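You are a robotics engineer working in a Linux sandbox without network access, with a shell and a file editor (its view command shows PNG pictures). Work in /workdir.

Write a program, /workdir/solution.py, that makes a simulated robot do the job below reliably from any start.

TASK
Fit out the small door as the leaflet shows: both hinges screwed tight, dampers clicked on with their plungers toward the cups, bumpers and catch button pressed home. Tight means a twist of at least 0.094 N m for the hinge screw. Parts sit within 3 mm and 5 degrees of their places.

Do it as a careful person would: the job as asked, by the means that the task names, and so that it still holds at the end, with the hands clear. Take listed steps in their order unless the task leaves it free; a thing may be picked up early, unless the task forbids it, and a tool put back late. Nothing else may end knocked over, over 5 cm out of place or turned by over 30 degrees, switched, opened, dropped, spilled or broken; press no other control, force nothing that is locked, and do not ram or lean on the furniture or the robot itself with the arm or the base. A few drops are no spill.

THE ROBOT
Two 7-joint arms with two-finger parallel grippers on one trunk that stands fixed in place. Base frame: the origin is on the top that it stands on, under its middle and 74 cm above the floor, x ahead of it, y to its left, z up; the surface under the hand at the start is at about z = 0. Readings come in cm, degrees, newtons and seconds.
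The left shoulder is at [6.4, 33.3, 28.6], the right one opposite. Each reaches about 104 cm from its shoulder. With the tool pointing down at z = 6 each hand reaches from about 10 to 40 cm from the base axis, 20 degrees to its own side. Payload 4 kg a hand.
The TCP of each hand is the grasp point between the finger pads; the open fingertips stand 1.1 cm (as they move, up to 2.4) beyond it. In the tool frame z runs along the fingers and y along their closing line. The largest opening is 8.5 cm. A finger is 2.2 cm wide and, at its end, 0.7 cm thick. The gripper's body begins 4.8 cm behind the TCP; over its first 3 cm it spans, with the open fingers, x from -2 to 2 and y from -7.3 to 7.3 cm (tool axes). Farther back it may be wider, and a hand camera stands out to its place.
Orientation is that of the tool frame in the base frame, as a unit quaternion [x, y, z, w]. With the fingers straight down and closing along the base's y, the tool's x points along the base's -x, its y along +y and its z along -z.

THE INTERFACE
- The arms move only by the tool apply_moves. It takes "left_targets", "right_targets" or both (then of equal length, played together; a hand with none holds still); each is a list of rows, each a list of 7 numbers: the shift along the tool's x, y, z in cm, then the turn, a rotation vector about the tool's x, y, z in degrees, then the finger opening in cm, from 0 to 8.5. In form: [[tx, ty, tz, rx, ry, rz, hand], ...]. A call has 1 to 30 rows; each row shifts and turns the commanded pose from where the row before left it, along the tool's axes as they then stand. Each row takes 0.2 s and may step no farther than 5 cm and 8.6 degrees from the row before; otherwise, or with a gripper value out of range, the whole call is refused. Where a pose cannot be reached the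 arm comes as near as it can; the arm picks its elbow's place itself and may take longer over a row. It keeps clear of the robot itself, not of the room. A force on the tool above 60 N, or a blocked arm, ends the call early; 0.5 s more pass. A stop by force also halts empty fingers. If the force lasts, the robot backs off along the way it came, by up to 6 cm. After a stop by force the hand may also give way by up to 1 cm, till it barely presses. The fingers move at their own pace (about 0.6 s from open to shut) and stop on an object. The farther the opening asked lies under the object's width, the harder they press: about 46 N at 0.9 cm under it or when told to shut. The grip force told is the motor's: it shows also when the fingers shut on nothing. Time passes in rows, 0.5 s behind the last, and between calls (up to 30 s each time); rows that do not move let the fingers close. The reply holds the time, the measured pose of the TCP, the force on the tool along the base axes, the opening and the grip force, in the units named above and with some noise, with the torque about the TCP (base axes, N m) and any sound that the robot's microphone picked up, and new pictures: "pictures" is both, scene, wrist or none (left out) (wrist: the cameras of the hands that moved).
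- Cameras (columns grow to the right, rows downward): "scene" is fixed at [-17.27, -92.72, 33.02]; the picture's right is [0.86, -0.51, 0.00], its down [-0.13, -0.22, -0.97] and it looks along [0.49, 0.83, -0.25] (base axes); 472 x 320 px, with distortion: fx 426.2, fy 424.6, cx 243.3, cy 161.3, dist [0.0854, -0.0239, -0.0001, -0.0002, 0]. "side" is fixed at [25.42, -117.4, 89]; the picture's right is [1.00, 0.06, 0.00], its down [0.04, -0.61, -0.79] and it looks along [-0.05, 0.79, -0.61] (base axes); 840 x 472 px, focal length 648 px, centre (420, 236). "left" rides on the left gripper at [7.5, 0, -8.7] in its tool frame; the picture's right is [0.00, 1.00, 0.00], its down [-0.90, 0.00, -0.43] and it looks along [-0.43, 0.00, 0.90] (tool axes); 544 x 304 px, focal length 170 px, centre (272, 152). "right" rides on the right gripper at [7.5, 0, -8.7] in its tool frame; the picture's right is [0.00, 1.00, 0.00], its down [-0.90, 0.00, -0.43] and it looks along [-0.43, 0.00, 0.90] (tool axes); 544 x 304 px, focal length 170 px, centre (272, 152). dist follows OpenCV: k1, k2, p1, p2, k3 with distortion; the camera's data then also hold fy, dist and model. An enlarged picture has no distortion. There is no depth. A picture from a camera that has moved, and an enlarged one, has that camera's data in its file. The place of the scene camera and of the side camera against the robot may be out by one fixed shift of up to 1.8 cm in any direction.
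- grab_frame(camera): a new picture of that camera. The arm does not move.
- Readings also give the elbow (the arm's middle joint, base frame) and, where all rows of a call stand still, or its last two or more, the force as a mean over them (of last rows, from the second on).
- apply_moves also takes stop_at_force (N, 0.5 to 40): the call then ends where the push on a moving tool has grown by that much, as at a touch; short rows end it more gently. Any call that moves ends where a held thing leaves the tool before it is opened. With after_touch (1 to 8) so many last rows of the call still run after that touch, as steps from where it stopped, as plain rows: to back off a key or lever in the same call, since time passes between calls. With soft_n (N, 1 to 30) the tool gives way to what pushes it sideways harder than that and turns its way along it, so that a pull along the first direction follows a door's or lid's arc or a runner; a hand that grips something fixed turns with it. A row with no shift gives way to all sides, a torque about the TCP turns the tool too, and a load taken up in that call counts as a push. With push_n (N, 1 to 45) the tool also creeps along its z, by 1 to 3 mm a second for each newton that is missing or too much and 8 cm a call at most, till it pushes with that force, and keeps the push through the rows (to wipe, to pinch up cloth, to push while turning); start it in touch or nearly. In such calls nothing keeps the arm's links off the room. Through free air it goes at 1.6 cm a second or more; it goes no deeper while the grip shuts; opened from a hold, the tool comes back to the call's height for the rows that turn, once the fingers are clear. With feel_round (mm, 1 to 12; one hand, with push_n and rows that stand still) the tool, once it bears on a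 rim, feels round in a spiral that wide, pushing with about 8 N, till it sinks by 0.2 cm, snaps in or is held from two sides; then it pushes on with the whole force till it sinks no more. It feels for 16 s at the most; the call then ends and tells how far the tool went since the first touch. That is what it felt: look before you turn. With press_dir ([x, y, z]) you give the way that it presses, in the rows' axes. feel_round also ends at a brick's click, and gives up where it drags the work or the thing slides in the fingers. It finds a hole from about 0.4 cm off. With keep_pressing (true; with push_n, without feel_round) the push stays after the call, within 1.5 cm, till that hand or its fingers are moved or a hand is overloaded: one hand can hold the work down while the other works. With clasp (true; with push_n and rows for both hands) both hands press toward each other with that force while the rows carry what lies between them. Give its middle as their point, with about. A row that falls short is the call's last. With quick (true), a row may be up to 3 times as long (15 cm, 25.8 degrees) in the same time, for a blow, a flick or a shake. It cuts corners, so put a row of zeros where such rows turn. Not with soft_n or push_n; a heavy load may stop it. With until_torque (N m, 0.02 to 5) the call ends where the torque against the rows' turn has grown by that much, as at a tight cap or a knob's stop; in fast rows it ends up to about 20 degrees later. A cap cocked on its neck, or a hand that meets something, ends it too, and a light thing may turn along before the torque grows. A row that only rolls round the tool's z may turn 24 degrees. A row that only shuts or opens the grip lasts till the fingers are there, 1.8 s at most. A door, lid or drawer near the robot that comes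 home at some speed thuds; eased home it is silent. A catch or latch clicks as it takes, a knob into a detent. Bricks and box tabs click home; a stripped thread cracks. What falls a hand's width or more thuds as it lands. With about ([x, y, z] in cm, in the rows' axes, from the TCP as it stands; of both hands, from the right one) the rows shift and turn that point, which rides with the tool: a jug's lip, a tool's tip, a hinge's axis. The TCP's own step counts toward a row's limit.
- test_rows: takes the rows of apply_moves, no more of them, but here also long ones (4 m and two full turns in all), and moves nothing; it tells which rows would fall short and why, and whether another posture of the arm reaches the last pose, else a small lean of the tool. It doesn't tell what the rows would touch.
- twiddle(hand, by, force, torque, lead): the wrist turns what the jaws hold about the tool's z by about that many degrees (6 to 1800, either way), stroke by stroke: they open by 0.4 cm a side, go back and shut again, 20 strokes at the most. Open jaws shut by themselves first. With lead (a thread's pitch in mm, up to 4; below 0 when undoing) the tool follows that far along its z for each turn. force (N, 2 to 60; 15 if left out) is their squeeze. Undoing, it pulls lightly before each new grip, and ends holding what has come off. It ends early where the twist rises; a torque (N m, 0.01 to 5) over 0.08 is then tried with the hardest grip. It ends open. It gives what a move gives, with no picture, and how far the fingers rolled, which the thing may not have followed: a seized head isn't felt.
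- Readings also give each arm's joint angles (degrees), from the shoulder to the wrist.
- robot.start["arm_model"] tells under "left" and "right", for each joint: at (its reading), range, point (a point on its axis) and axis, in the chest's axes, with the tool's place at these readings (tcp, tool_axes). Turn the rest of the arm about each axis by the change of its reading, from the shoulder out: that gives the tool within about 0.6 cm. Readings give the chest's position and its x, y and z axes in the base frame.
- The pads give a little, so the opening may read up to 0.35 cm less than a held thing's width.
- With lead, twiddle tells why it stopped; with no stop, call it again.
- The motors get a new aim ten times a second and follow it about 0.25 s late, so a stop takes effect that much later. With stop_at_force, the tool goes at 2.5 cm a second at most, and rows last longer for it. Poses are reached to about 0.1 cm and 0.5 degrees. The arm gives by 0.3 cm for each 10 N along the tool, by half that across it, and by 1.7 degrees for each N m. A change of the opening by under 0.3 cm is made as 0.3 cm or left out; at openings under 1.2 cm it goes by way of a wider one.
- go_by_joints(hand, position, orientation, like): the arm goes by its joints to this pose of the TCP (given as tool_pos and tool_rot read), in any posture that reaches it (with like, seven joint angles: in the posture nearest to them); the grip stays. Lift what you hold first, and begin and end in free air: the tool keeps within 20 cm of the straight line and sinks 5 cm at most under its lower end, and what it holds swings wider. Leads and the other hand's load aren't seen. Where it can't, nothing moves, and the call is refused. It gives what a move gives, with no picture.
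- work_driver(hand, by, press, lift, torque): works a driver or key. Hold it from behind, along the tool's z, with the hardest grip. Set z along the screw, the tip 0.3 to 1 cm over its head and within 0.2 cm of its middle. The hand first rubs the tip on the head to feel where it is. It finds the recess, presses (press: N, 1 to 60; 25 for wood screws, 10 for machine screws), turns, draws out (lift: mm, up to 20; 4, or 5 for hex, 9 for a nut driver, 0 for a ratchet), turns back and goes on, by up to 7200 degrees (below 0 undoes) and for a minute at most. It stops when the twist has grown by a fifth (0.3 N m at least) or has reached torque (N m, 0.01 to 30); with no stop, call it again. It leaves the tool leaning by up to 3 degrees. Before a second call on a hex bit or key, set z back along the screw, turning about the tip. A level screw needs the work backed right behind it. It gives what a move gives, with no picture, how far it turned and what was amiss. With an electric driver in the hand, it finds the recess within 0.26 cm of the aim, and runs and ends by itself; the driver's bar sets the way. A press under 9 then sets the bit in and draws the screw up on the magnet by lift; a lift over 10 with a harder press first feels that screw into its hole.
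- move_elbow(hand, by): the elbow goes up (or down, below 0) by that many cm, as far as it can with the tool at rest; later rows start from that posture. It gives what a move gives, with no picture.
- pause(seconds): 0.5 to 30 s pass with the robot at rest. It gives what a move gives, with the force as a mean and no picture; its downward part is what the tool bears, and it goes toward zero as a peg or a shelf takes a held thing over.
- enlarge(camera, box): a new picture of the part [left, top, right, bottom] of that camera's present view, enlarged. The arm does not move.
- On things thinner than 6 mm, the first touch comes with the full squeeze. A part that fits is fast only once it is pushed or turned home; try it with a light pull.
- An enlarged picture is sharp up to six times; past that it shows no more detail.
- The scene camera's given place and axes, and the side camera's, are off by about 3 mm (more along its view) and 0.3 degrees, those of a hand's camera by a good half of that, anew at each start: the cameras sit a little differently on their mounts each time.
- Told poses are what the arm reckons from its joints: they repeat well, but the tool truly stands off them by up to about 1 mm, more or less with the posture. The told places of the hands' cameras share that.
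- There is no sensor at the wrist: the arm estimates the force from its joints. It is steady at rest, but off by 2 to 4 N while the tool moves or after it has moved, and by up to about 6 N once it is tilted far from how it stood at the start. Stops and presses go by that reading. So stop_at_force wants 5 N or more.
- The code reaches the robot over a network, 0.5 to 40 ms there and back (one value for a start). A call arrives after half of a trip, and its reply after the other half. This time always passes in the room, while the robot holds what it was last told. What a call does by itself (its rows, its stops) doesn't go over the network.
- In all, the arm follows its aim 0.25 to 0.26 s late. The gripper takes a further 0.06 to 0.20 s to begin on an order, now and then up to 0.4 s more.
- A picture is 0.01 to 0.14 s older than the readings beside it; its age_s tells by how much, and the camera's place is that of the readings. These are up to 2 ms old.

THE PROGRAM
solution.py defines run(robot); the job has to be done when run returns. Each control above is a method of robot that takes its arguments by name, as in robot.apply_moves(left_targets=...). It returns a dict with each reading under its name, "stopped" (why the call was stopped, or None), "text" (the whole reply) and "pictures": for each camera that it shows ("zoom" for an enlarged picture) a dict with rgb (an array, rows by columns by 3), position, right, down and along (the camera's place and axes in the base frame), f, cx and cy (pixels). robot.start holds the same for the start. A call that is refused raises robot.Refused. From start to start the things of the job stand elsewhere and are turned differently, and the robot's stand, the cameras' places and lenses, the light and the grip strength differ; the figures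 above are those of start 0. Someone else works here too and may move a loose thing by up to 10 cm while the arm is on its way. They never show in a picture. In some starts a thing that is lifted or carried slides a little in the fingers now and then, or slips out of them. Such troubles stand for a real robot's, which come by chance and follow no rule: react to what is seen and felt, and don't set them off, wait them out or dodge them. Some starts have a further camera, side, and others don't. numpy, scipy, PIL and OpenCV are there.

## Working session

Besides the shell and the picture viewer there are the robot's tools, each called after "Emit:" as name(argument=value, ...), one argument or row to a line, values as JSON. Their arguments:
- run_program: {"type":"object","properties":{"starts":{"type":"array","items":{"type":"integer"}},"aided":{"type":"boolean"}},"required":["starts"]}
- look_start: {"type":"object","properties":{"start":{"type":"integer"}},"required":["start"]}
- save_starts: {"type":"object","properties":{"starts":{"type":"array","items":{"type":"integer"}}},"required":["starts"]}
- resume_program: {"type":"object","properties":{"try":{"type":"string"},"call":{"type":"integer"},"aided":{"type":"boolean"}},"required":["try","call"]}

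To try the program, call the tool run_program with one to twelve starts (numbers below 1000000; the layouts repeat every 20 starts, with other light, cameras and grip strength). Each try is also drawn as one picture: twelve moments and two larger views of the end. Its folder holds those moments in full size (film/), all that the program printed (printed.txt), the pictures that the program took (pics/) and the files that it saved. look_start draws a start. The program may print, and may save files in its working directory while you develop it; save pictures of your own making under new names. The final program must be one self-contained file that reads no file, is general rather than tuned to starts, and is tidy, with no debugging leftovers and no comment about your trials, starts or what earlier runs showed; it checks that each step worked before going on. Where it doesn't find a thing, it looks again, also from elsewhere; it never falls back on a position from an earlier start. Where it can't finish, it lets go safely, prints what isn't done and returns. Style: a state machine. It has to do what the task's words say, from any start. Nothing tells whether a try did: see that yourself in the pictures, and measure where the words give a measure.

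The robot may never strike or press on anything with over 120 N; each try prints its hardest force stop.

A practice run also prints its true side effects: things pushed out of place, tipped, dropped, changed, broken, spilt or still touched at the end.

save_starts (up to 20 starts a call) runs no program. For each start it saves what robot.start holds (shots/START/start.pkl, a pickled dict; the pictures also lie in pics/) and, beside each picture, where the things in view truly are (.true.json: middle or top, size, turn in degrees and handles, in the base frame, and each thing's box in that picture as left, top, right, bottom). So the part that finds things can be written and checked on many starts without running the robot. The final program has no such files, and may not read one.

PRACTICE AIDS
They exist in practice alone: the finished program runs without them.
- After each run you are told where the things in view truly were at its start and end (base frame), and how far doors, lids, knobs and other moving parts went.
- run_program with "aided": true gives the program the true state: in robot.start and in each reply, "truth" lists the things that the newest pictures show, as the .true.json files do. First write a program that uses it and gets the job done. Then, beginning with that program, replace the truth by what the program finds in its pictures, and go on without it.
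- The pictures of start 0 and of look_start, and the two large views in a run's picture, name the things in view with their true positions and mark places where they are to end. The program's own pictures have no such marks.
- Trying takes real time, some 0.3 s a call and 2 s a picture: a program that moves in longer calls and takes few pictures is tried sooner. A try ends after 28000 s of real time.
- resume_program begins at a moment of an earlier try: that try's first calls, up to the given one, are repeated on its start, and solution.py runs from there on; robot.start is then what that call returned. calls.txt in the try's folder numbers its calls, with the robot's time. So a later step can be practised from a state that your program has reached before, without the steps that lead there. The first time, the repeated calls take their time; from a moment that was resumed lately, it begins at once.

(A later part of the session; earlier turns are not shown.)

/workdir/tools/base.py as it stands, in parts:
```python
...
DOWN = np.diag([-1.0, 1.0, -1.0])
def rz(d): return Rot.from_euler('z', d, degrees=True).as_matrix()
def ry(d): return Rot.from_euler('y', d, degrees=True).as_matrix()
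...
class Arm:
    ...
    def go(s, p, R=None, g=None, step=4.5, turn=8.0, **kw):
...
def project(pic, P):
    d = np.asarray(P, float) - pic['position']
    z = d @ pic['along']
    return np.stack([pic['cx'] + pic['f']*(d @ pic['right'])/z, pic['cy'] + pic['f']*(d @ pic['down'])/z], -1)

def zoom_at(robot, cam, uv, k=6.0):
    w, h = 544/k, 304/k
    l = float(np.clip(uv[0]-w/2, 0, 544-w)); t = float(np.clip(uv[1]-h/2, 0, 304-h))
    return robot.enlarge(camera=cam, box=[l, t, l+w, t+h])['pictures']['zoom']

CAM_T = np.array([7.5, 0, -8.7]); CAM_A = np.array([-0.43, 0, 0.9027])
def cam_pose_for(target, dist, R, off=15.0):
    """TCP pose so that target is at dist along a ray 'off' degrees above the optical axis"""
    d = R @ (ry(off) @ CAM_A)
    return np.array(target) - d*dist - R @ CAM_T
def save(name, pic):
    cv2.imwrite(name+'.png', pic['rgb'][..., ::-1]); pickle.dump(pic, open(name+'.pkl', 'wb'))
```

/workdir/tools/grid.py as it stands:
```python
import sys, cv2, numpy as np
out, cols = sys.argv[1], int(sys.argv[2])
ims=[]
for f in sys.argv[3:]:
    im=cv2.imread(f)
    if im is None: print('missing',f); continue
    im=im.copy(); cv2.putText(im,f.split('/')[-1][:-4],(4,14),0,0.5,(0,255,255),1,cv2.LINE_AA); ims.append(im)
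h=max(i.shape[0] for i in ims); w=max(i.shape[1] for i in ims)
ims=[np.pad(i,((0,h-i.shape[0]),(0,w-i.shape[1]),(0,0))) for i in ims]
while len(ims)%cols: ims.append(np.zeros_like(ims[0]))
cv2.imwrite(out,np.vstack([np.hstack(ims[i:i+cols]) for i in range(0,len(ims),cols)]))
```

View /workdir/runs/003_start1/leaflet.png

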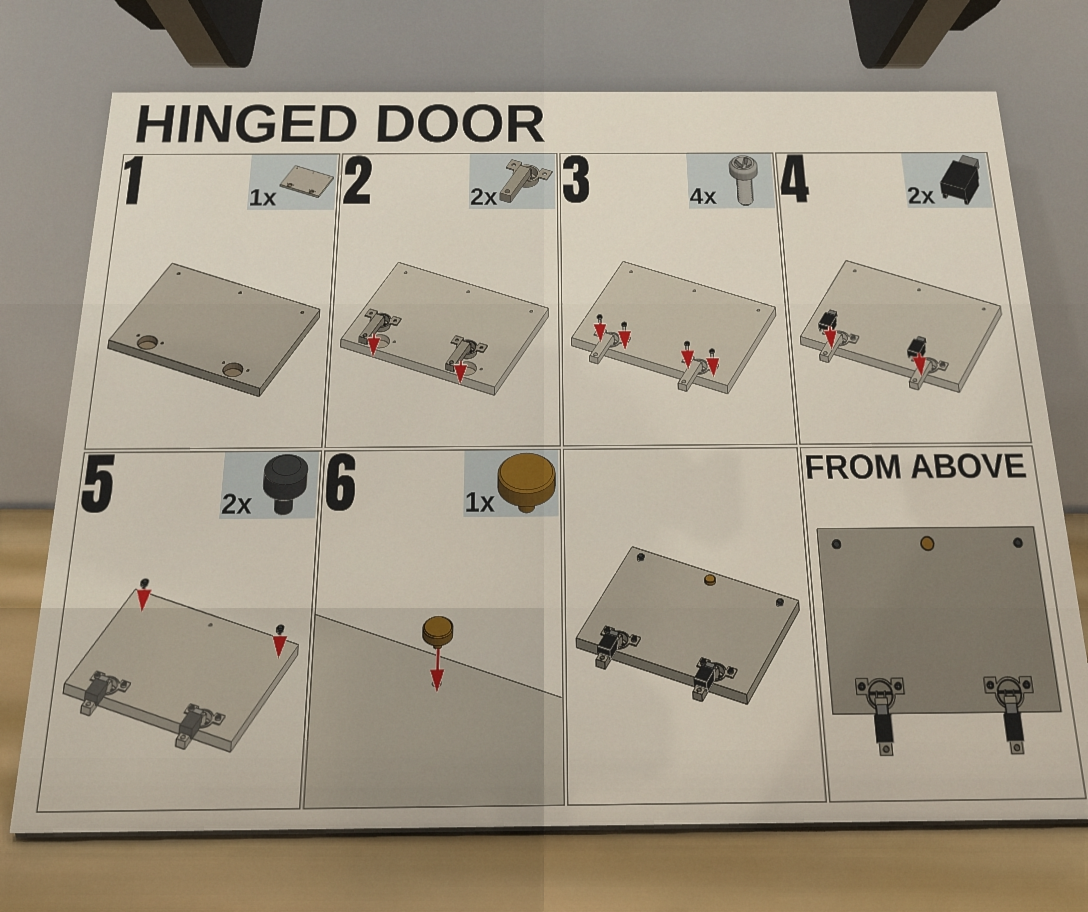

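View /workdir/view/a.png

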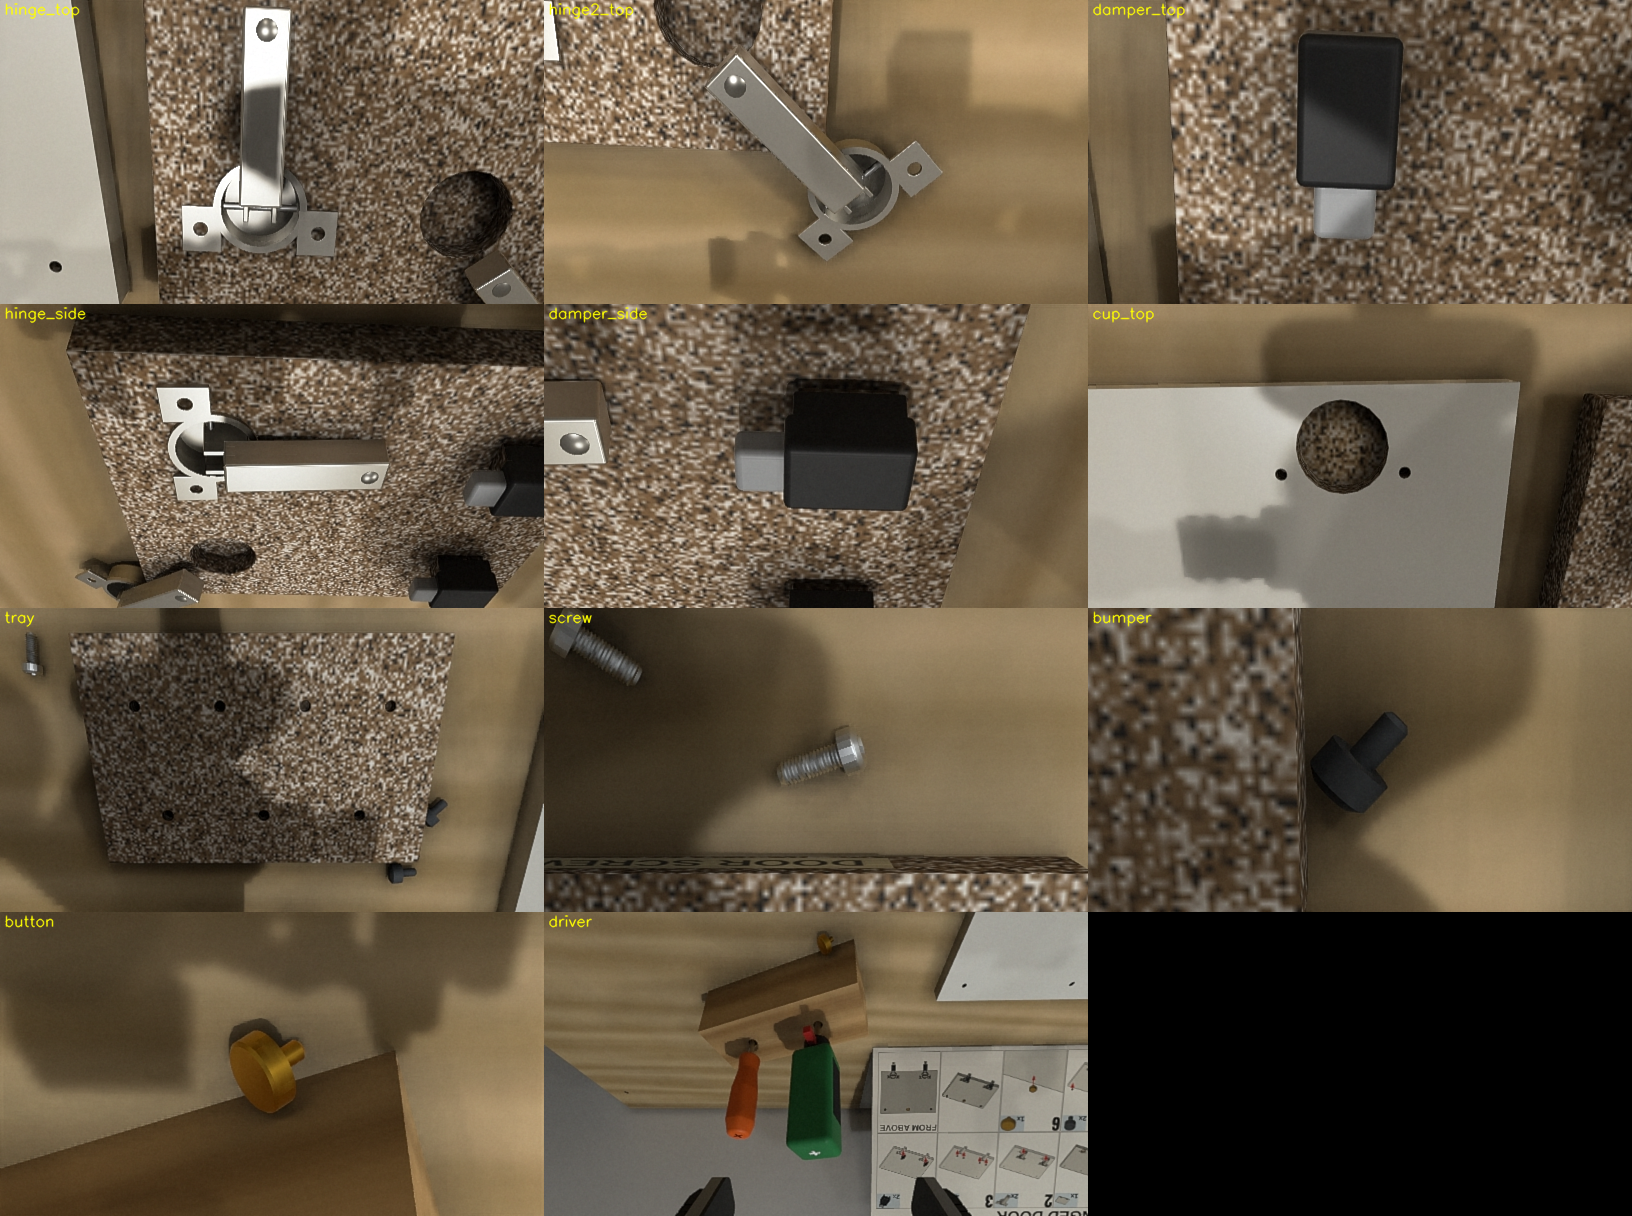

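```bash
cd /workdir; cat > tools/e2.py <<'E'
def run(robot):
    L, R = Arm(robot, 'left'), Arm(robot, 'right')
    log=[]
    def shot(A, name, tgt, k):
        r = robot.pause(seconds=0.7)
        p = np.array(r[A.h+'_tool_pos']); Rm = Rot.from_quat(r[A.h+'_tool_rot']).as_matrix()
        pic = dict(position=p+Rm@CAM_T, right=Rm@[0,1,0], down=Rm@[-0.9027,0,-0.4303], along=Rm@[-0.4303,0,0.9027], f=170.1, cx=272, cy=152)
        z = zoom_at(robot, A.h, project(pic, tgt), k)
        z['tcp']=p; z['R']=Rm; z['q']=r[A.h+'_joint angles']; z['hand']=A.h; z['cmd']=(A.p.copy(),A.R.copy())
        save(name, z); print(name, p, z['q'])
    def turn(A, p, y0, y1, tilt=0):
        for y in np.linspace(y0,y1,int(abs(y1-y0)/80)+2)[1:]:
            A.go(p, rz(y)@ry(tilt)@DOWN)
    c=np.array([31,-2.8,1.9])
    R.go([35,-50,35], DOWN)
    y0=0
    for i,y in enumerate([0,90,180,270]):
        Rm=rz(y)@DOWN; p=cam_pose_for(c,30,Rm); turn(L,p,y0,y); y0=y
        shot(L,f'dL{i}',c,2.5 if i%2==0 else 1.6)
    cup=np.array([22,6.3,1.9])
    for i,y in enumerate([270,180,90,0]):
        Rm=rz(y)@DOWN; p=cam_pose_for(cup,17,Rm,0); turn(L,p,y0,y); y0=y
        shot(L,f'cL{i}',cup,4)
    for i,t in enumerate([-30,20]):
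        Rm=rz(30)@ry(t)@DOWN; p=cam_pose_for(cup,20,Rm,0); L.go(p,Rm)
        shot(L,f'cL{i+4}',cup,4)
    L.go([30,30,30],rz(45)@DOWN)
    y0=0
    R.go([30,-10,35], DOWN)
    for i,y in enumerate([0,-90,-180,-270]):
        Rm=rz(y)@DOWN; p=cam_pose_for(c,30,Rm); turn(R,p,y0,y); y0=y
        shot(R,f'dR{i}',c,2.5 if i%2==0 else 1.6)
    for i,y in enumerate([-270,-180,-90,0]):
        Rm=rz(y)@DOWN; p=cam_pose_for(cup,17,Rm,0); turn(R,p,y0,y); y0=y
        shot(R,f'cR{i}',cup,4)
    # the left camera looks at the right hand
    R.go([32,-14,14],DOWN,g=2.0)
    Rm=rz(-90+20)@ry(-64.5)@DOWN
    Rm=rz(-90)@ry(-64.5)@DOWN
    Rm=Rm@rz(180); Rm=rz(-90)@ry(-115.5)@DOWN@rz(180)
    Rm=rz(-90)@ry(-64.5)@DOWN
    L.go([32,25,30],rz(-20)@DOWN)
    L.go([32,14,16],rz(-80)@ry(-64.5)@DOWN)
    shot(L,'h0',[32,-14,24],1.3); shot(L,'h0z',[32,-14,16],4)
    R.go([32,-14,14],rz(-90)@DOWN,g=2.0)
    shot(L,'h1',[32,-14,24],1.3); shot(L,'h1z',[32,-14,16],4)
    for g in (0,4.5,8.5):
        R.go(R.p,R.R,g=g); R.go(R.p); shot(L,f'h1_{int(g)}',[32,-14,16],3); print(R.last['right_finger_gap'])
E
cat tools/base.py tools/e2.py > solution.py
```

```text
(no output)
```

Emit:
run_program(
  starts=[1],
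)

```text
start 1: the program ran to its end; ended at 108 s after 93 calls; force stops 0; side effects: none; picture: runs/004_start1/film.png
truly, at the start (base frame, cm): small door middle [31.0, -2.8, 1.0], turned -89.0 degrees; soft-close hinge middle [42.4, 30.7, 2.2], turned -48.0 degrees; soft-close hinge middle [34.7, 18.8, 2.4], turned -92.0 degrees; clip-on damper middle [25.0, 27.6, 3.7], turned -92.0 degrees; clip-on damper middle [24.7, 19.3, 3.7], turned -92.0 degrees; hinge screw middle [21.3, -43.7, 0.3], turned 118.0 degrees; hinge screw middle [16.5, -33.9, 0.3], turned 114.0 degrees; hinge screw middle [17.6, -43.7, 0.3], turned 29.0 degrees; hinge screw middle [18.5, -29.5, 0.3], turned -127.0 degrees; push-in bumper middle [29.1, -23.0, 0.6], turned 47.0 degrees; push-in bumper middle [32.9, -24.3, 0.6], turned 95.0 degrees; catch button middle [36.6, -31.4, 0.6], turned 100.0 degrees; electric cross screwdriver middle [41.5, -32.5, 15.9], turned -72.0 degrees; cross screwdriver middle [44.3, -40.6, 10.1], turned -72.0 degrees; way bar (green end pushed in: it drives in; red: o middle [41.0, -32.6, 10.8], slid to 0.5 (shut -0.5, open 0.5); door leaflet middle [61.3, -2.5, 13.3], turned -89.0 degrees
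truly, at the end (base frame, cm): small door middle [31.0, -2.8, 1.0], turned -89.0 degrees; soft-close hinge middle [42.4, 30.7, 2.2], turned -48.0 degrees; soft-close hinge middle [34.7, 18.8, 2.4], turned -92.0 degrees; clip-on damper middle [25.0, 27.6, 3.7], turned -92.0 degrees; clip-on damper middle [24.7, 19.3, 3.7], turned -92.0 degrees; hinge screw middle [21.3, -43.7, 0.3], turned 118.0 degrees; hinge screw middle [16.5, -33.9, 0.3], turned 114.0 degrees; hinge screw middle [17.6, -43.7, 0.3], turned 29.0 degrees; hinge screw middle [18.5, -29.5, 0.3], turned -127.0 degrees; push-in bumper middle [29.1, -23.0, 0.6], turned 47.0 degrees; push-in bumper middle [32.9, -24.3, 0.6], turned 95.0 degrees; catch button middle [36.6, -31.4, 0.6], turned 100.0 degrees; way bar (green end pushed in: it drives in; red: o middle [41.0, -32.6, 10.8], slid to 0.5 (shut -0.5, open 0.5); electric cross screwdriver middle [41.5, -32.5, 15.9], turned -72.0 degrees; hinge board middle [31.3, 23.2, 1.7], turned -92.0 degrees; electric cross screwdriver shaft middle [41.5, -32.4, 5.5], turned to 0.0 degrees (shut 0.0, open 360.0)
truly, parts that move: way bar (green end pushed in: it drives in; red: o slides from -5 (shut) to 5 (open) mm: 5 at the start, 5 to 5 on the way, 5 at the end; electric cross screwdriver shaft turns from 0 (shut) to 360 (open) degrees: 0 at the start, 0 to 0 on the way, 0 at the end
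dL0 [33.02 -2.82 22.65] [32.4, 26.4, -30.1, 91.8, 14.2, 65.6, 114.1]
dL1 [31.06 -0.75 22.66] [46.2, 20.2, -9.4, 97.6, 3.6, 62.5, 33.3]
dL2 [28.96 -2.78 22.63] [62.5, 20.1, 7.3, 97.4, -2.9, 62.5, -54.3]
dL3 [30.96 -4.86 22.7 ] [76.0, 25.0, 28.6, 92.3, -12.7, 66.0, -134.4]
cL0 [22.01  6.14  8.51] [76.9, 24.0, 23.1, 129.5, -18.8, 29.6, -129.0]
cL1 [21.76  6.25  8.51] [58.0, 23.1, -1.9, 129.3, 2.2, 27.7, -61.9]
cL2 [22.    6.5   8.54] [37.7, 25.8, -27.3, 128.9, 24.0, 29.8, 6.1]
cL3 [22.17  6.28  8.54] [20.7, 34.3, -52.4, 127.6, 45.1, 39.3, 74.4]
cL4 [17.11  3.45  9.43] [77.5, 35.0, -22.1, 119.1, 43.7, 57.9, 18.4]
cL5 [23.9   7.36 10.98] [-0.2, 35.6, -52.1, 122.8, 12.9, 38.9, 92.4]
dR0 [32.99 -2.88 22.64] [92.8, 26.9, 64.7, 102.4, -26.3, 67.5, 160.0]
dR1 [30.93 -4.89 22.68] [104.7, 39.5, 92.0, 107.5, -40.4, 77.7, 88.1]
dR2 [28.91 -2.88 22.65] [104.7, 58.9, 110.5, 106.9, -53.9, 97.8, 10.4]
dR3 [30.94 -0.84 22.67] [101.4, 60.0, 108.1, 102.0, -56.4, 99.1, -81.7]
cR0 [21.89  6.43  8.48] [107.7, 47.2, 63.7, 109.9, -51.2, 57.5, -110.0]
cR1 [21.77  6.23  8.5 ] [96.2, 37.7, 41.9, 109.8, -34.5, 45.9, -35.4]
cR2 [21.94  6.08  8.48] [79.2, 32.9, 16.2, 109.5, -13.5, 39.4, 35.1]
cR3 [22.13  6.25  8.47] [61.5, 33.3, -8.5, 108.2, 7.3, 39.0, 105.6]
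  ! left None [0.   4.49 5.71] 35.0
h0 [32.03 18.5  21.71] [98.3, -45.0, 68.4, 144.9, 40.4, 25.7, 175.6]
h0z [32.02 18.5  21.71] [98.3, -45.0, 68.4, 144.9, 40.3, 25.7, 175.6]
h1 [32.02 18.5  21.71] [98.3, -45.0, 68.4, 144.9, 40.4, 25.7, 175.6]
h1z [32.02 18.5  21.71] [98.3, -45.0, 68.4, 144.9, 40.4, 25.7, 175.6]
h1_0 [32.03 18.5  21.71] [98.3, -45.0, 68.4, 144.9, 40.4, 25.7, 175.6]
0.0
h1_4 [32.02 18.5  21.71] [98.3, -45.0, 68.4, 144.9, 40.4, 25.7, 175.6]
4.56
h1_8 [32.02 18.5  21.71] [98.3, -45.0, 68.4, 144.9, 40.4, 25.7, 175.6]
8.52
```

```bash
cd /workdir/runs/004_start1; python3 ../../tools/grid.py ../../view/a.png 3 dL0.png dL1.png cL0.png cL3.png cL4.png cR1.png h0.png h1.png h1_0.png
```

```text
(no output)
```

View /workdir/view/a.png

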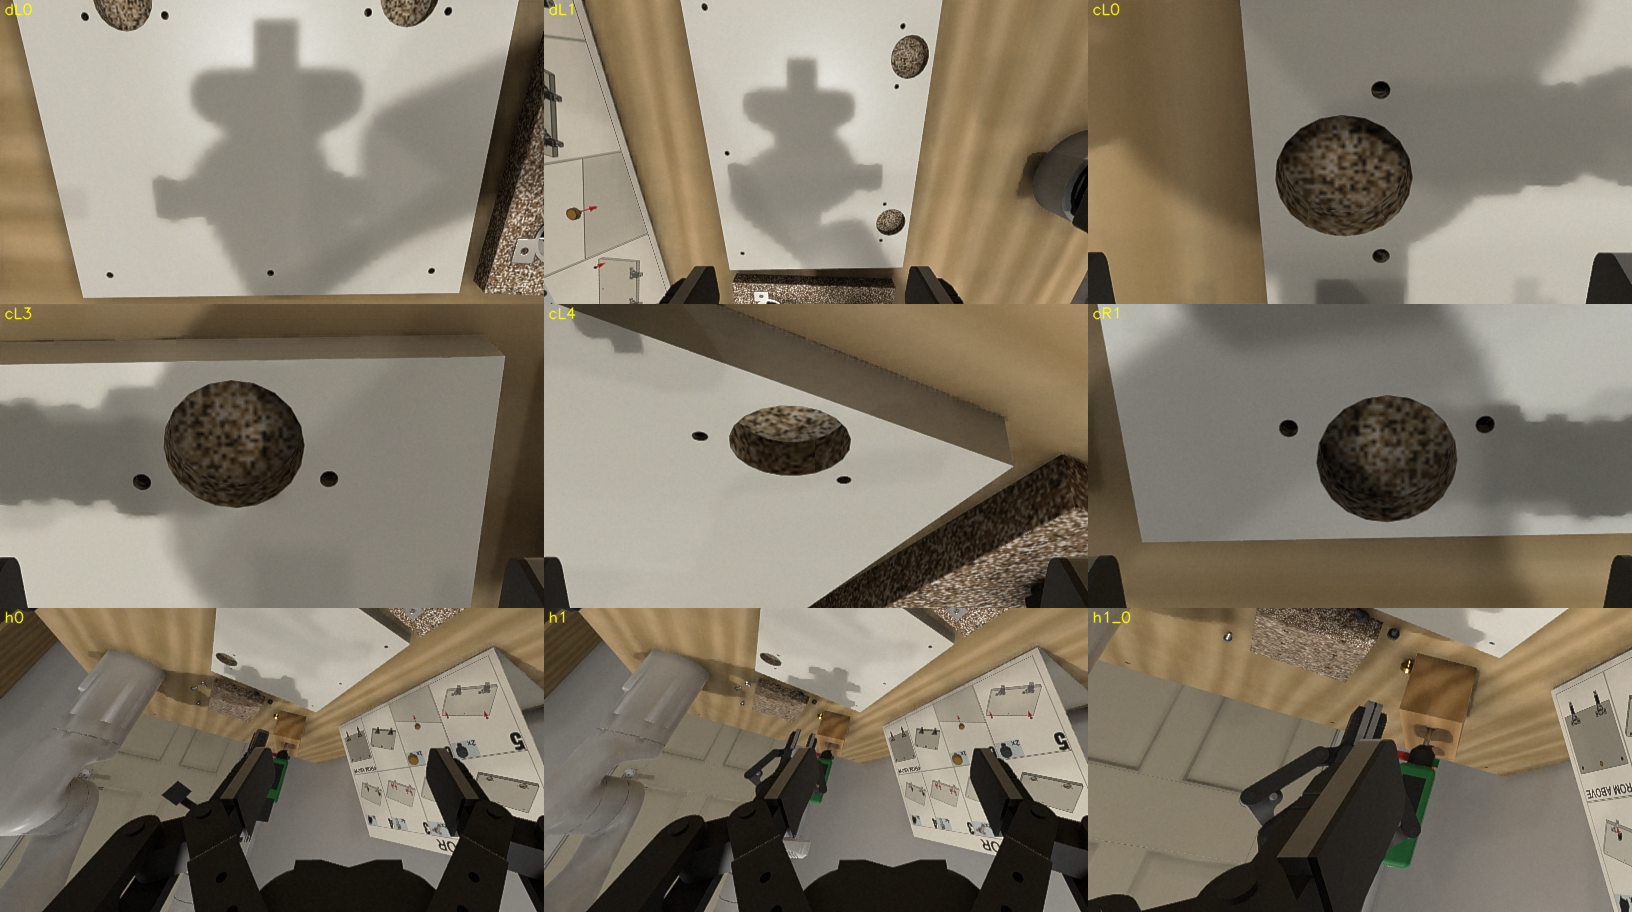

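```bash
cd /workdir; cat > tools/ba.py <<'E'
import pickle,glob,numpy as np,cv2
from scipy.optimize import least_squares
from scipy.spatial.transform import Rotation as Rot
np.set_printoptions(precision=3,suppress=True,linewidth=150)
def back(pic,uv,z):
    d=pic['along']+(uv[0]-pic['cx'])/pic['f']*pic['right']+(uv[1]-pic['cy'])/pic['f']*pic['down']
    return pic['position']+d*(z-pic['position'][2])/d[2]
def holes(pic):
    g=pic['rgb'].astype(np.float32).mean(2)
    bg=cv2.morphologyEx(g,cv2.MORPH_CLOSE,cv2.getStructuringElement(2,(25,25)))
    r=g/np.maximum(bg,1)
    n,lab,st,c=cv2.connectedComponentsWithStats((r<0.6).astype(np.uint8))
    out=[]
    for i in range(1,n):
        x,y,w,h,a=st[i]
        if a<6 or x<3 or y<3 or x+w>541 or y+h>301: continue
        m=cv2.dilate((lab==i).astype(np.uint8),np.ones((3,3)))>0
        ring=(cv2.dilate(m.astype(np.uint8),np.ones((5,5)))>0)&~m
        if r[ring].mean()<0.88: continue
        wgt=np.clip((0.85-r)/0.45,0,1)*m
        yy,xx=np.nonzero(m); uv=np.array([(xx*wgt[m]).sum(),(yy*wgt[m]).sum()])/wgt[m].sum()
        P=back(pic,uv,1.9); dia=2*np.sqrt(wgt.sum()/np.pi*abs(np.cross(back(pic,uv+[1,0],1.9)-P,back(pic,uv+[0,1],1.9)-P)[2]))
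        if 0.3<dia<0.7: out.append((uv,P,dia))
    return out
pics={f.split('/')[-1][:-4]:pickle.load(open(f,'rb')) for f in sorted(glob.glob('runs/004_start1/[dc][LR]*.pkl'))}
pts=[];obs=[]
for k,p in pics.items():
    for uv,P,d in holes(p):
        if abs(P[0]-31)>11.5 or abs(P[1]+2.8)>15: continue
        j=[i for i,q in enumerate(pts) if np.linalg.norm(q-P)<1]
        if not j: pts.append(P); j=[len(pts)-1]
        obs.append((k,j[0],uv,d))
print(np.array(pts)); print(len(obs)); print([round(o[3],2) for o in obs])
for k,p in pics.items(): print(k,p['R'].T@(p['position']-p['tcp']),p['R'].T@p['along'],p['cx'],p['cy'],p['f'])
for hand in 'LR':
  for off in (0,0.5):
    ob=[o for o in obs if o[0][1]==hand]
    def res(x,show=False):
        P=x[7:].reshape(-1,2); out=[]
        for k,j,uv,d in ob:
            p=pics[k]; C=np.c_[p['right'],p['down'],p['along']]
            q=dict(p); q['position']=p['position']+p['R']@x[:3]; C=C@Rot.from_rotvec(np.radians(x[3:6])).as_matrix()
            q['right'],q['down'],q['along']=C.T
            e=(back(q,uv+off,x[6])[:2]-P[j]); out+=list(e)
            if show: print(k,j,e*10)
        return np.r_[out,x[:3]*0.01,x[3:6]*0.01]
    s=least_squares(res,np.r_[np.zeros(6),1.9,np.array(pts)[:,:2].ravel()])
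    print(hand,off,s.x[:7],'rms mm',np.sqrt(np.mean(s.fun**2))*10)
  res(s.x,True)
  P=s.x[7:].reshape(-1,2); print((P-[31,-2.8])@Rot.from_euler('z',-89,degrees=True).as_matrix()[:2,:2])
E
python3 tools/ba.py
```

```text
[[ 22.451   7.957   1.9  ]
 [ 22.514   3.213   1.9  ]
 [ 32.81    1.249   1.9  ]
 [ 22.865  -9.276   1.9  ]
 [ 22.932 -14.069   1.9  ]
 [ 39.863   9.436   1.9  ]
 [ 40.061  -2.958   1.9  ]
 [ 40.266 -15.397   1.9  ]]
69
[np.float64(0.46), np.float64(0.46), np.float64(0.46), np.float64(0.46), np.float64(0.46), np.float64(0.47), np.float64(0.46), np.float64(0.46), np.float64(0.45), np.float64(0.45), np.float64(0.36), np.float64(0.47), np.float64(0.46), np.float64(0.46), np.float64(0.47), np.float64(0.46), np.float64(0.46), np.float64(0.46), np.float64(0.46), np.float64(0.46), np.float64(0.46), np.float64(0.46), np.float64(0.46), np.float64(0.46), np.float64(0.46), np.float64(0.52), np.float64(0.53), np.float64(0.52), np.float64(0.53), np.float64(0.45), np.float64(0.44), np.float64(0.51), np.float64(0.43), np.float64(0.44), np.float64(0.49), np.float64(0.44), np.float64(0.44), np.float64(0.45), np.float64(0.45), np.float64(0.44), np.float64(0.45), np.float64(0.52), np.float64(0.44), np.float64(0.43), np.float64(0.5), np.float64(0.45), np.float64(0.45), np.float64(0.45), np.float64(0.44), np.float64(0.51), np.float64(0.52), np.float64(0.51), np.float64(0.43), np.float64(0.43), np.float64(0.5), np.float64(0.43), np.float64(0.41), np.float64(0.49), np.float64(0.44), np.float64(0.43), np.float64(0.44), np.float64(0.44), np.float64(0.52), np.float64(0.44), np.float64(0.43), np.float64(0.5), np.float64(0.44), np.float64(0.42), np.float64(0.49)]
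cL0 [ 7.512 -0.043 -8.699] [-0.431  0.     0.902] 272.0 150.0 680.3
cL1 [ 7.465 -0.03  -8.69 ] [-0.432  0.002  0.902] 272.8 152.4 680.3
cL2 [ 7.492  0.025 -8.71 ] [-0.429  0.001  0.903] 270.8 152.0 680.3
cL3 [ 7.53  0.01 -8.68] [-0.43  -0.001  0.903] 272.4 151.2 680.3
cL4 [ 7.562  0.041 -8.715] [-0.43   0.     0.903] 270.4 150.8 680.3
cL5 [ 7.543  0.026 -8.712] [-0.428 -0.001  0.904] 271.2 153.6 680.3
cR0 [ 7.51 -0.04 -8.71] [-0.429  0.001  0.903] 276.4 148.8 680.3
cR1 [ 7.55  -0.008 -8.7  ] [-0.431  0.002  0.902] 275.2 152.8 680.3
cR2 [ 7.49   0.055 -8.73 ] [-0.431  0.     0.902] 270.4 152.0 680.3
cR3 [ 7.447  0.005 -8.715] [-0.43  -0.001  0.903] 270.0 148.4 680.3
dL0 [ 7.55  0.01 -8.67] [-0.429 -0.001  0.903] 271.7 265.5 425.2
dL1 [ 7.49   0.063 -8.69 ] [-0.43   0.001  0.903] 272.0 225.0 272.1
dL2 [ 7.487  0.06  -8.715] [-0.432  0.     0.902] 272.8 265.2 425.2
dL3 [ 7.512 -0.033 -8.699] [-0.431  0.     0.902] 271.4 224.8 272.1
dR0 [ 7.453  0.027 -8.715] [-0.429 -0.001  0.903] 271.5 265.8 425.2
dR1 [ 7.498  0.052 -8.691] [-0.431  0.     0.902] 271.7 225.6 272.1
dR2 [ 7.54  -0.028 -8.7  ] [-0.431  0.002  0.902] 273.7 266.5 425.2
dR3 [ 7.502 -0.052 -8.699] [-0.43   0.002  0.903] 272.3 223.8 272.1
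L 0 [ 0.111  0.107 -0.028 -0.266  0.281 -0.026  1.812] rms mm 0.11595436035914342
L 0.5 [ 0.082  0.124 -0.018 -0.139  0.182 -0.06   1.806] rms mm 0.12036371226899308
cL0 0 [0.208 0.074]
cL0 1 [0.187 0.098]
cL1 1 [-0.159  0.044]
cL1 0 [-0.168  0.088]
cL2 1 [0.066 0.051]
cL2 0 [0.06  0.015]
cL3 0 [ 0.085 -0.073]
cL3 1 [ 0.11  -0.008]
cL4 1 [-0.045  0.135]
cL4 0 [-0.159 -0.056]
cL4 2 [-0. -0.]
cL5 1 [-0.046 -0.237]
cL5 0 [-0.059 -0.197]
dL0 0 [-0.072 -0.227]
dL0 1 [-0.099 -0.144]
dL0 3 [-0.023 -0.115]
dL0 4 [-0.014 -0.086]
dL0 5 [-0.155 -0.173]
dL0 6 [-0.203 -0.196]
dL0 7 [-0.147 -0.121]
dL1 7 [0.011 0.034]
dL1 4 [-0.073  0.219]
dL1 3 [-0.106  0.189]
dL1 6 [0.    0.157]
dL1 1 [-0.086  0.176]
dL1 0 [0.146 0.263]
dL1 5 [0.155 0.173]
dL2 4 [-0.005 -0.173]
dL2 3 [-0.004 -0.13 ]
dL2 0 [-0.044 -0.064]
dL2 1 [-0.027 -0.176]
dL3 0 [0.002 0.178]
dL3 1 [0.098 0.06 ]
dL3 6 [0.203 0.039]
dL3 3 [0.133 0.056]
dL3 4 [0.092 0.039]
dL3 7 [0.135 0.087]
[[-10.879  -8.191]
 [ -6.082  -8.196]
 [ -4.246   2.056]
 [  6.126  -8.218]
 [ 10.935  -8.224]
 [-12.442   9.188]
 [  0.032   9.189]
 [ 12.537   9.184]]
R 0 [-0.01  -0.063 -4.329 -0.244  0.159  0.114  6.188] rms mm 0.13780111725049315
R 0.5 [-0.036 -0.051 -2.268 -0.121  0.062  0.086  4.125] rms mm 0.09327066012248676
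cR0 1 [-0.022 -0.036]
cR0 0 [-0.028 -0.012]
cR1 1 [0.018 0.095]
cR1 0 [-0.007  0.116]
cR2 0 [-0.013 -0.091]
cR2 1 [-0.037 -0.151]
cR3 0 [0.009 0.13 ]
cR3 1 [-0.017  0.056]
dR0 0 [0.001 0.019]
dR0 1 [0.028 0.148]
dR0 4 [-0.087  0.195]
dR0 3 [-0.064  0.181]
dR0 5 [-0.149  0.027]
dR0 6 [-0.076  0.106]
dR0 7 [-0.167  0.133]
dR1 0 [ 0.036 -0.017]
dR1 1 [-0.066 -0.016]
dR1 6 [ 0.011 -0.102]
dR1 3 [-0.023 -0.133]
dR1 4 [-0.139 -0.176]
dR1 7 [ 0.115 -0.161]
dR2 4 [ 0.004 -0.044]
dR2 3 [-0.042 -0.005]
dR2 0 [-0.    -0.028]
dR2 1 [-0.008  0.077]
dR3 7 [0.052 0.028]
dR3 4 [0.222 0.025]
dR3 3 [ 0.129 -0.042]
dR3 6 [ 0.065 -0.004]
dR3 1 [ 0.103 -0.174]
dR3 0 [ 0.002 -0.116]
dR3 5 [ 0.149 -0.027]
[[ -10.99    -8.124]
 [  -6.175   -8.124]
 [-136.732   73.412]
 [   6.044   -8.112]
 [  10.858   -8.109]
 [ -12.607    9.31 ]
 [  -0.077    9.318]
 [  12.448    9.328]]
```

```bash
cd /workdir; cat > tools/meas.py <<'E'
import pickle,numpy as np,cv2
from scipy.spatial.transform import Rotation as Rot
np.set_printoptions(precision=2,suppress=True,linewidth=150)
def cal(p,x):
    C=np.c_[p['right'],p['down'],p['along']]
    R=C@np.array([[0,1,0],[-0.9027,0,-0.4303],[-0.4303,0,0.9027]])
    q=dict(p); q['position']=p['position']+R@x[:3]+[0,0,x[6]]
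    q['right'],q['down'],q['along']=(C@Rot.from_rotvec(np.radians(x[3:6])).as_matrix()).T
    return q
def ray(p,uv): 
    d=p['along']+(uv[0]-p['cx'])/p['f']*p['right']+(uv[1]-p['cy'])/p['f']*p['down']; return d/np.linalg.norm(d)
def back(p,uv,z):
    d=ray(p,uv); return p['position']+d*(z-p['position'][2])/d[2]
def tri(*o):
    A=np.zeros((3,3));b=np.zeros(3)
    for p,uv in o:
        d=ray(p,uv);M=np.eye(3)-np.outer(d,d);A+=M;b+=M@p['position']
    X=np.linalg.solve(A,b)
    return X,max(np.linalg.norm(np.cross(X-p['position'],ray(p,uv))) for p,uv in o)
def crop(f,box,k,out=None):
    im=cv2.imread(f); l,t,r,b=box
    c=cv2.resize(im[t:b,l:r],None,fx=k,fy=k,interpolation=cv2.INTER_CUBIC)
    for x in range((l+19)//20*20,r,20):
        cv2.line(c,((x-l)*k,0),((x-l)*k,8),(0,255,255)); cv2.putText(c,str(x),((x-l)*k+2,18),0,0.4,(0,255,255))
    for y in range((t+19)//20*20,b,20):
        cv2.line(c,(0,(y-t)*k),(8,(y-t)*k),(0,255,255)); cv2.putText(c,str(y),(9,(y-t)*k+4),0,0.4,(0,255,255))
    if out: cv2.imwrite(out,c)
    return c
E
python3 - <<'E'
import sys; sys.path.insert(0,'tools')
from meas import *
a=crop('runs/003_start1/hinge_top.png',(160,0,360,270),3); b=crop('runs/003_start1/hinge_side.png',(140,0,400,270),3)
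cv2.imwrite('view/a.png',np.hstack([a,b]))
E
```

```text
(no output)
```

View /workdir/view/a.png

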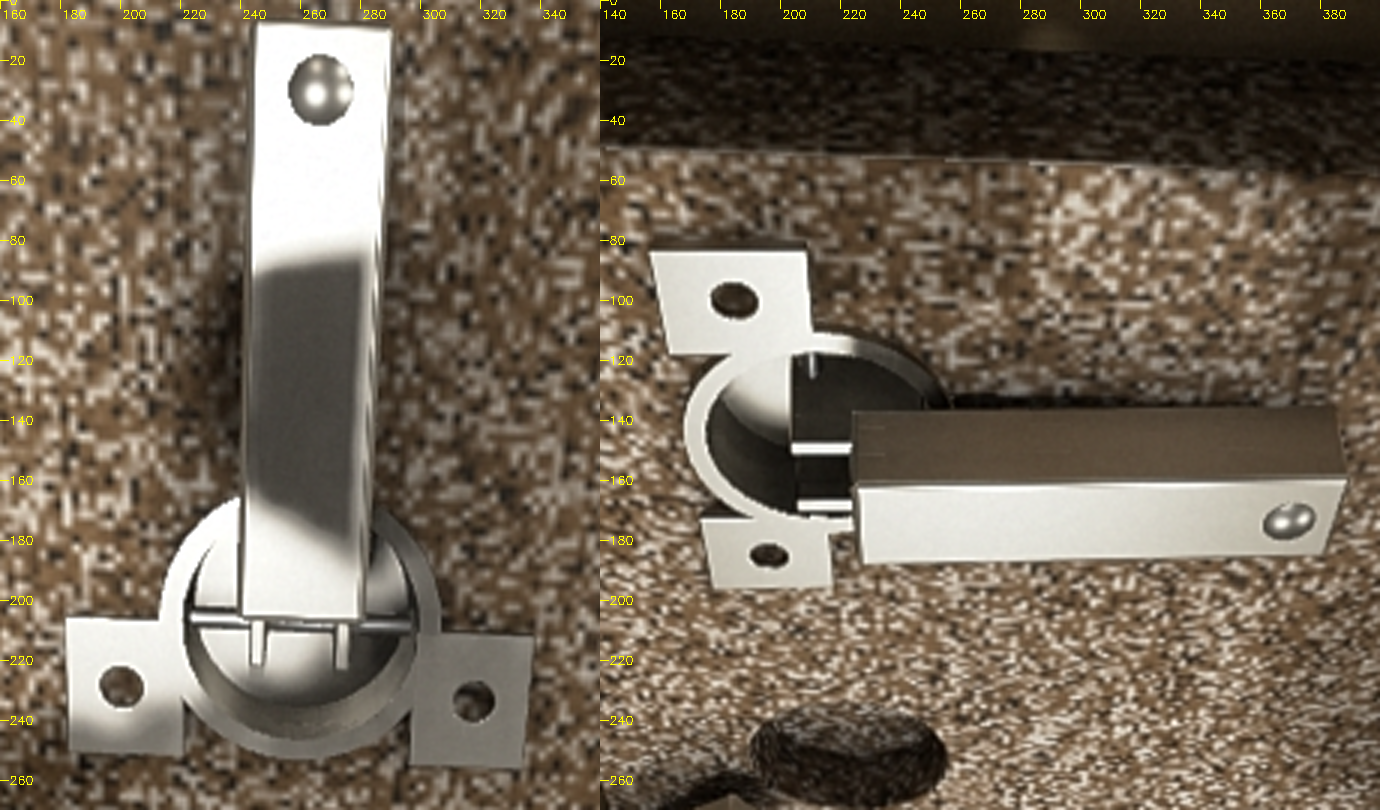

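```bash
cd /workdir; python3 - <<'E'
import sys; sys.path.insert(0,'tools')
from meas import *
X=np.array([0.082,0.124,-0.018,-0.139,0.182,-0.06,0.09])
L=lambda n: cal(pickle.load(open(f'runs/003_start1/{n}.pkl','rb')),X)
a,b=L('hinge_top'),L('hinge_side')
A=lambda x,y:(a,(160+x/3,y/3)); B=lambda x,y:(b,(140+(x-600)/3,y/3))
pts={'holeR':(A(121,687),B(735,300)),'holeL':(A(474,702),B(769,555)),
'flR_out_far':(A(69,751),B(650,252)),'flR_out_near':(A(66,618),B(806,252)),'flR_in_far':(A(183,753),B(668,353)),
'flL_out_far':(A(525,768),B(711,588)),'flL_out_near':(A(533,636),B(833,586)),
'armR_cup':(A(241,614),B(857,485)),'armL_cup':(A(364,619),B(863,563)),'armR_end':(A(256,23),B(1347,478)),'armL_end':(A(392,29),B(1324,555)),
'rivet':(A(321,90),B(1289,521))}
P={k:tri(*v) for k,v in pts.items()}
o=(P['holeR'][0]+P['holeL'][0])/2; ey=P['holeL'][0]-P['holeR'][0]; ey/=np.linalg.norm(ey)
ex=P['flR_out_near'][0]+P['flL_out_near'][0]-P['flR_out_far'][0]-P['flL_out_far'][0]
ex=(P['armR_end'][0]+P['armL_end'][0]-P['armR_cup'][0]-P['armL_cup'][0]); ex-=ey*(ex@ey); ex/=np.linalg.norm(ex); ez=np.cross(ey,ex)
print(o,ex,ey,ez)
M=np.array([ex,ey,ez])
for k,(p,e) in P.items(): print(k,p,M@(p-o),round(e,3))
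def onplane(pic,uv,n,p0):
    d=ray(pic,uv); return pic['position']+d*((p0-pic['position'])@n)/(d@n)
print('arm bottom', M@(onplane(*B(1338,407),ey,P['armR_end'][0])-o), M@(onplane(*B(852,411),ey,P['armR_end'][0])-o))
for uv in [(160,610),(441,620),(298,758),(186,612),(415,618)]: print('rim',M@(onplane(*A(*uv),ez,o)-o))
print('centre',M@(np.array([34.7,18.8,2.4])-o))
print('board top', tri((a,(466,212)),(b,(223,252))), back(b,(67,48),2.0))
a,b=L('damper_top'),L('damper_side')
cv2.imwrite('view/a.png',np.hstack([(np.clip(crop('runs/003_start1/damper_top.png',(190,20,340,260),3)/255.,0,1)**0.55*255).astype(np.uint8),(np.clip(crop('runs/003_start1/damper_side.png',(160,20,400,260),3)/255.,0,1)**0.55*255).astype(np.uint8)]))
E
```

```text
[38.15 18.68  2.46] [-1.    0.04 -0.05] [ 0.04  1.   -0.01] [-0.05  0.01  1.  ]
holeR [38.04 16.28  2.48] [-0.  -2.4 -0. ] 0.005
holeL [38.26 21.07  2.45] [-0.   2.4 -0. ] 0.006
flR_out_far [38.95 15.52  2.54] [-0.94 -3.12  0.01] 0.012
flR_out_near [37.09 15.6   2.45] [ 0.92 -3.12  0.01] 0.006
flR_in_far [39.01 17.09  2.51] [-0.93 -1.55 -0.01] 0.012
flL_out_far [39.24 21.83  2.45] [-0.95  3.2  -0.04] 0.012
flL_out_near [37.35 21.83  2.42] [0.94 3.11 0.03] 0.01
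armR_cup [36.61 18.01  3.91] [ 1.44 -0.75  1.52] 0.003
armL_cup [36.66 19.52  3.93] [1.46 0.77 1.55] 0.004
armR_end [30.19 18.29  3.56] [ 7.87 -0.75  1.49] 0.01
armL_end [30.24 19.74  3.62] [7.88 0.7  1.57] 0.016
rivet [30.84 18.99  3.67] [ 7.24 -0.02  1.58] 0.001
arm bottom [ 7.97 -0.75  0.21] [ 1.38 -0.75  0.22]
rim [ 1.08 -1.88  0.  ]
rim [1.11 1.87 0.  ]
rim [-0.91  0.04 -0.  ]
rim [ 1.07 -1.53  0.  ]
rim [ 1.12  1.52 -0.  ]
centre [ 3.45 -0.03  0.12]
board top (array([37.52, 27.14,  2.06]), np.float64(0.07477115777122842)) [41.87 14.46  2.  ]
```

View /workdir/view/a.png

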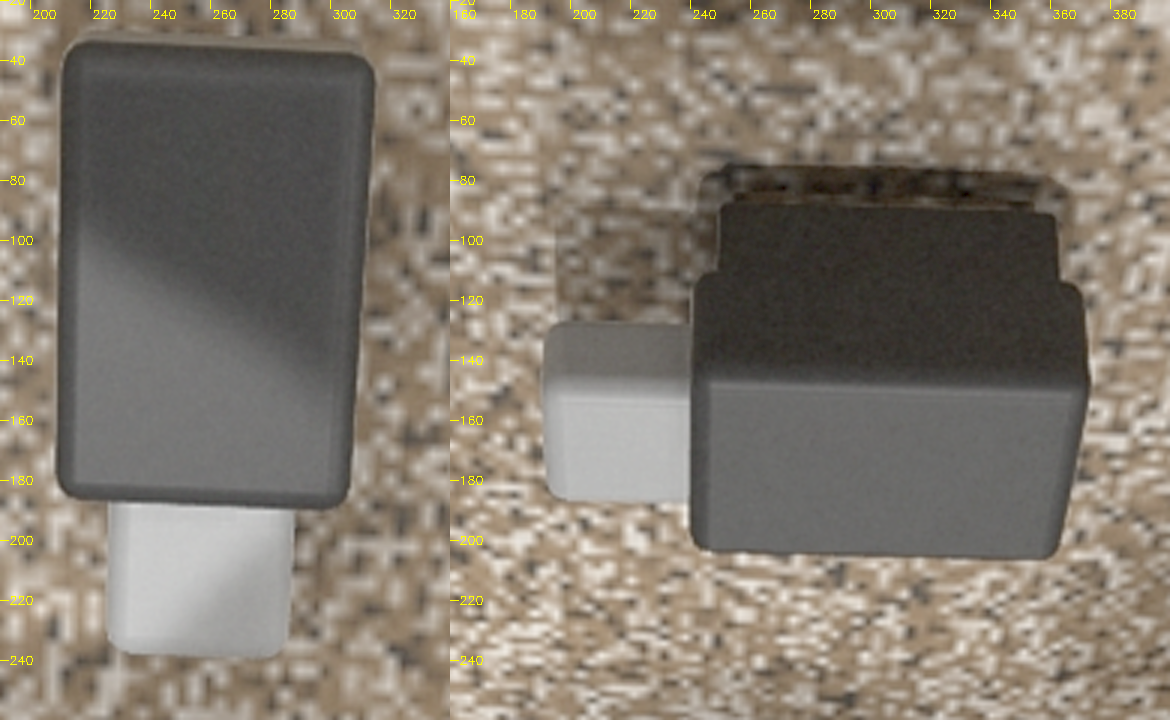

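```bash
cd /workdir; python3 - <<'E'
import sys; sys.path.insert(0,'tools')
from meas import *
X=np.array([0.082,0.124,-0.018,-0.139,0.182,-0.06,0.09])
L=lambda n,X=X: cal(pickle.load(open(f'runs/003_start1/{n}.pkl','rb')),X)
a,b=L('damper_top'),L('damper_side')
A=lambda x,y:(a,(190+x/3,20+y/3)); B=lambda x,y:(b,(160+(x-450)/3,20+y/3))
pts={'frontR':(A(57,497),B(692,380)),'frontL':(A(348,508),B(691,549)),'backR':(A(63,40),B(1091,385)),'backL':(A(377,54),B(1058,560)),'plR':(A(108,652),B(543,385)),'plL':(A(289,659),B(547,499))}
M=Rot.from_euler('z',-2,degrees=True).as_matrix().T; o=np.array([24.7,19.3,3.7])
P={k:tri(*v) for k,v in pts.items()}
for k,(p,e) in P.items(): print(k,p,M@(p-o),round(e,3))
def onplane(pic,uv,n,p0):
    d=ray(pic,uv); return pic['position']+d*((p0-pic['position'])@n)/(d@n)
for uv in [(695,272),(1082,282),(722,203),(1056,213),(720,168)]: print(M@(onplane(*B(*uv),M[1],P['frontR'][0])-o))
print(M@(onplane(*B(548,322),M[1],P['plR'][0])-o))
XR=np.array([-0.036,-0.051,0,-0.121,0.062,0.086,0])
t=L('tray',XR)
for z in (2.0,2.2):
  print([back(t,uv,z)[:2] for uv in [(70,25),(454,25),(108,254),(421,254)]]); print([back(t,uv,z)[:2] for uv in [(134,98),(220,98),(306,98),(390,98),(168,207),(264,207),(360,207)]])
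g=lambda im:(np.clip(im/255.,0,1)**0.6*255).astype(np.uint8)
cv2.imwrite('view/a.png',np.hstack([g(crop('runs/003_start1/screw.png',(220,95,340,215),4)),g(crop('runs/003_start1/bumper.png',(210,95,330,215),4)),g(crop('runs/003_start1/button.png',(210,95,330,215),4))]))
for n,P in (('screw',[18.5,-29.5,.3]),('bumper',[29.1,-23,.6]),('button',[36.6,-31.4,.6])):
    p=L(n,XR); print(n,p['f']/((P-p['position'])@p['along'])*4,'px/cm')
E
```

```text
frontR [25.53 18.09  4.75] [ 0.88 -1.18  1.05] 0.011
frontL [25.63 20.23  4.61] [0.9  0.96 0.91] 0.0
backR [22.42 18.22  4.7 ] [-2.24 -1.16  1.  ] 0.009
backL [22.49 20.36  4.64] [-2.24  0.98  0.94] 0.004
plR [26.76 18.43  4.48] [ 2.09 -0.8   0.78] 0.014
plL [26.83 19.82  4.42] [2.12 0.59 0.72] 0.005
[ 0.88 -1.18 -0.11]
[-2.23 -1.18 -0.11]
[ 0.67 -1.18 -0.9 ]
[-2.06 -1.18 -0.88]
[ 0.69 -1.18 -1.31]
[ 2.06 -0.8   0.09]
[array([ 20.56, -40.93]), array([ 20.56, -23.93]), array([ 31.61, -41.1 ]), array([ 31.63, -23.73])]
[array([ 23.56, -38.52]), array([ 23.56, -34.46]), array([ 23.57, -30.39]), array([ 23.57, -26.41]), array([ 28.91, -37.49]), array([ 28.91, -32.43]), array([ 28.92, -27.36])]
[array([ 20.57, -40.85]), array([ 20.57, -24.  ]), array([ 31.52, -41.02]), array([ 31.54, -23.81])]
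[array([ 23.55, -38.46]), array([ 23.55, -34.43]), array([ 23.55, -30.4 ]), array([ 23.55, -26.46]), array([ 28.85, -37.44]), array([ 28.85, -32.42]), array([ 28.86, -27.4 ])]
screw 192.32569286700834 px/cm
bumper 248.77256879537526 px/cm
button 169.23012381422365 px/cm
```

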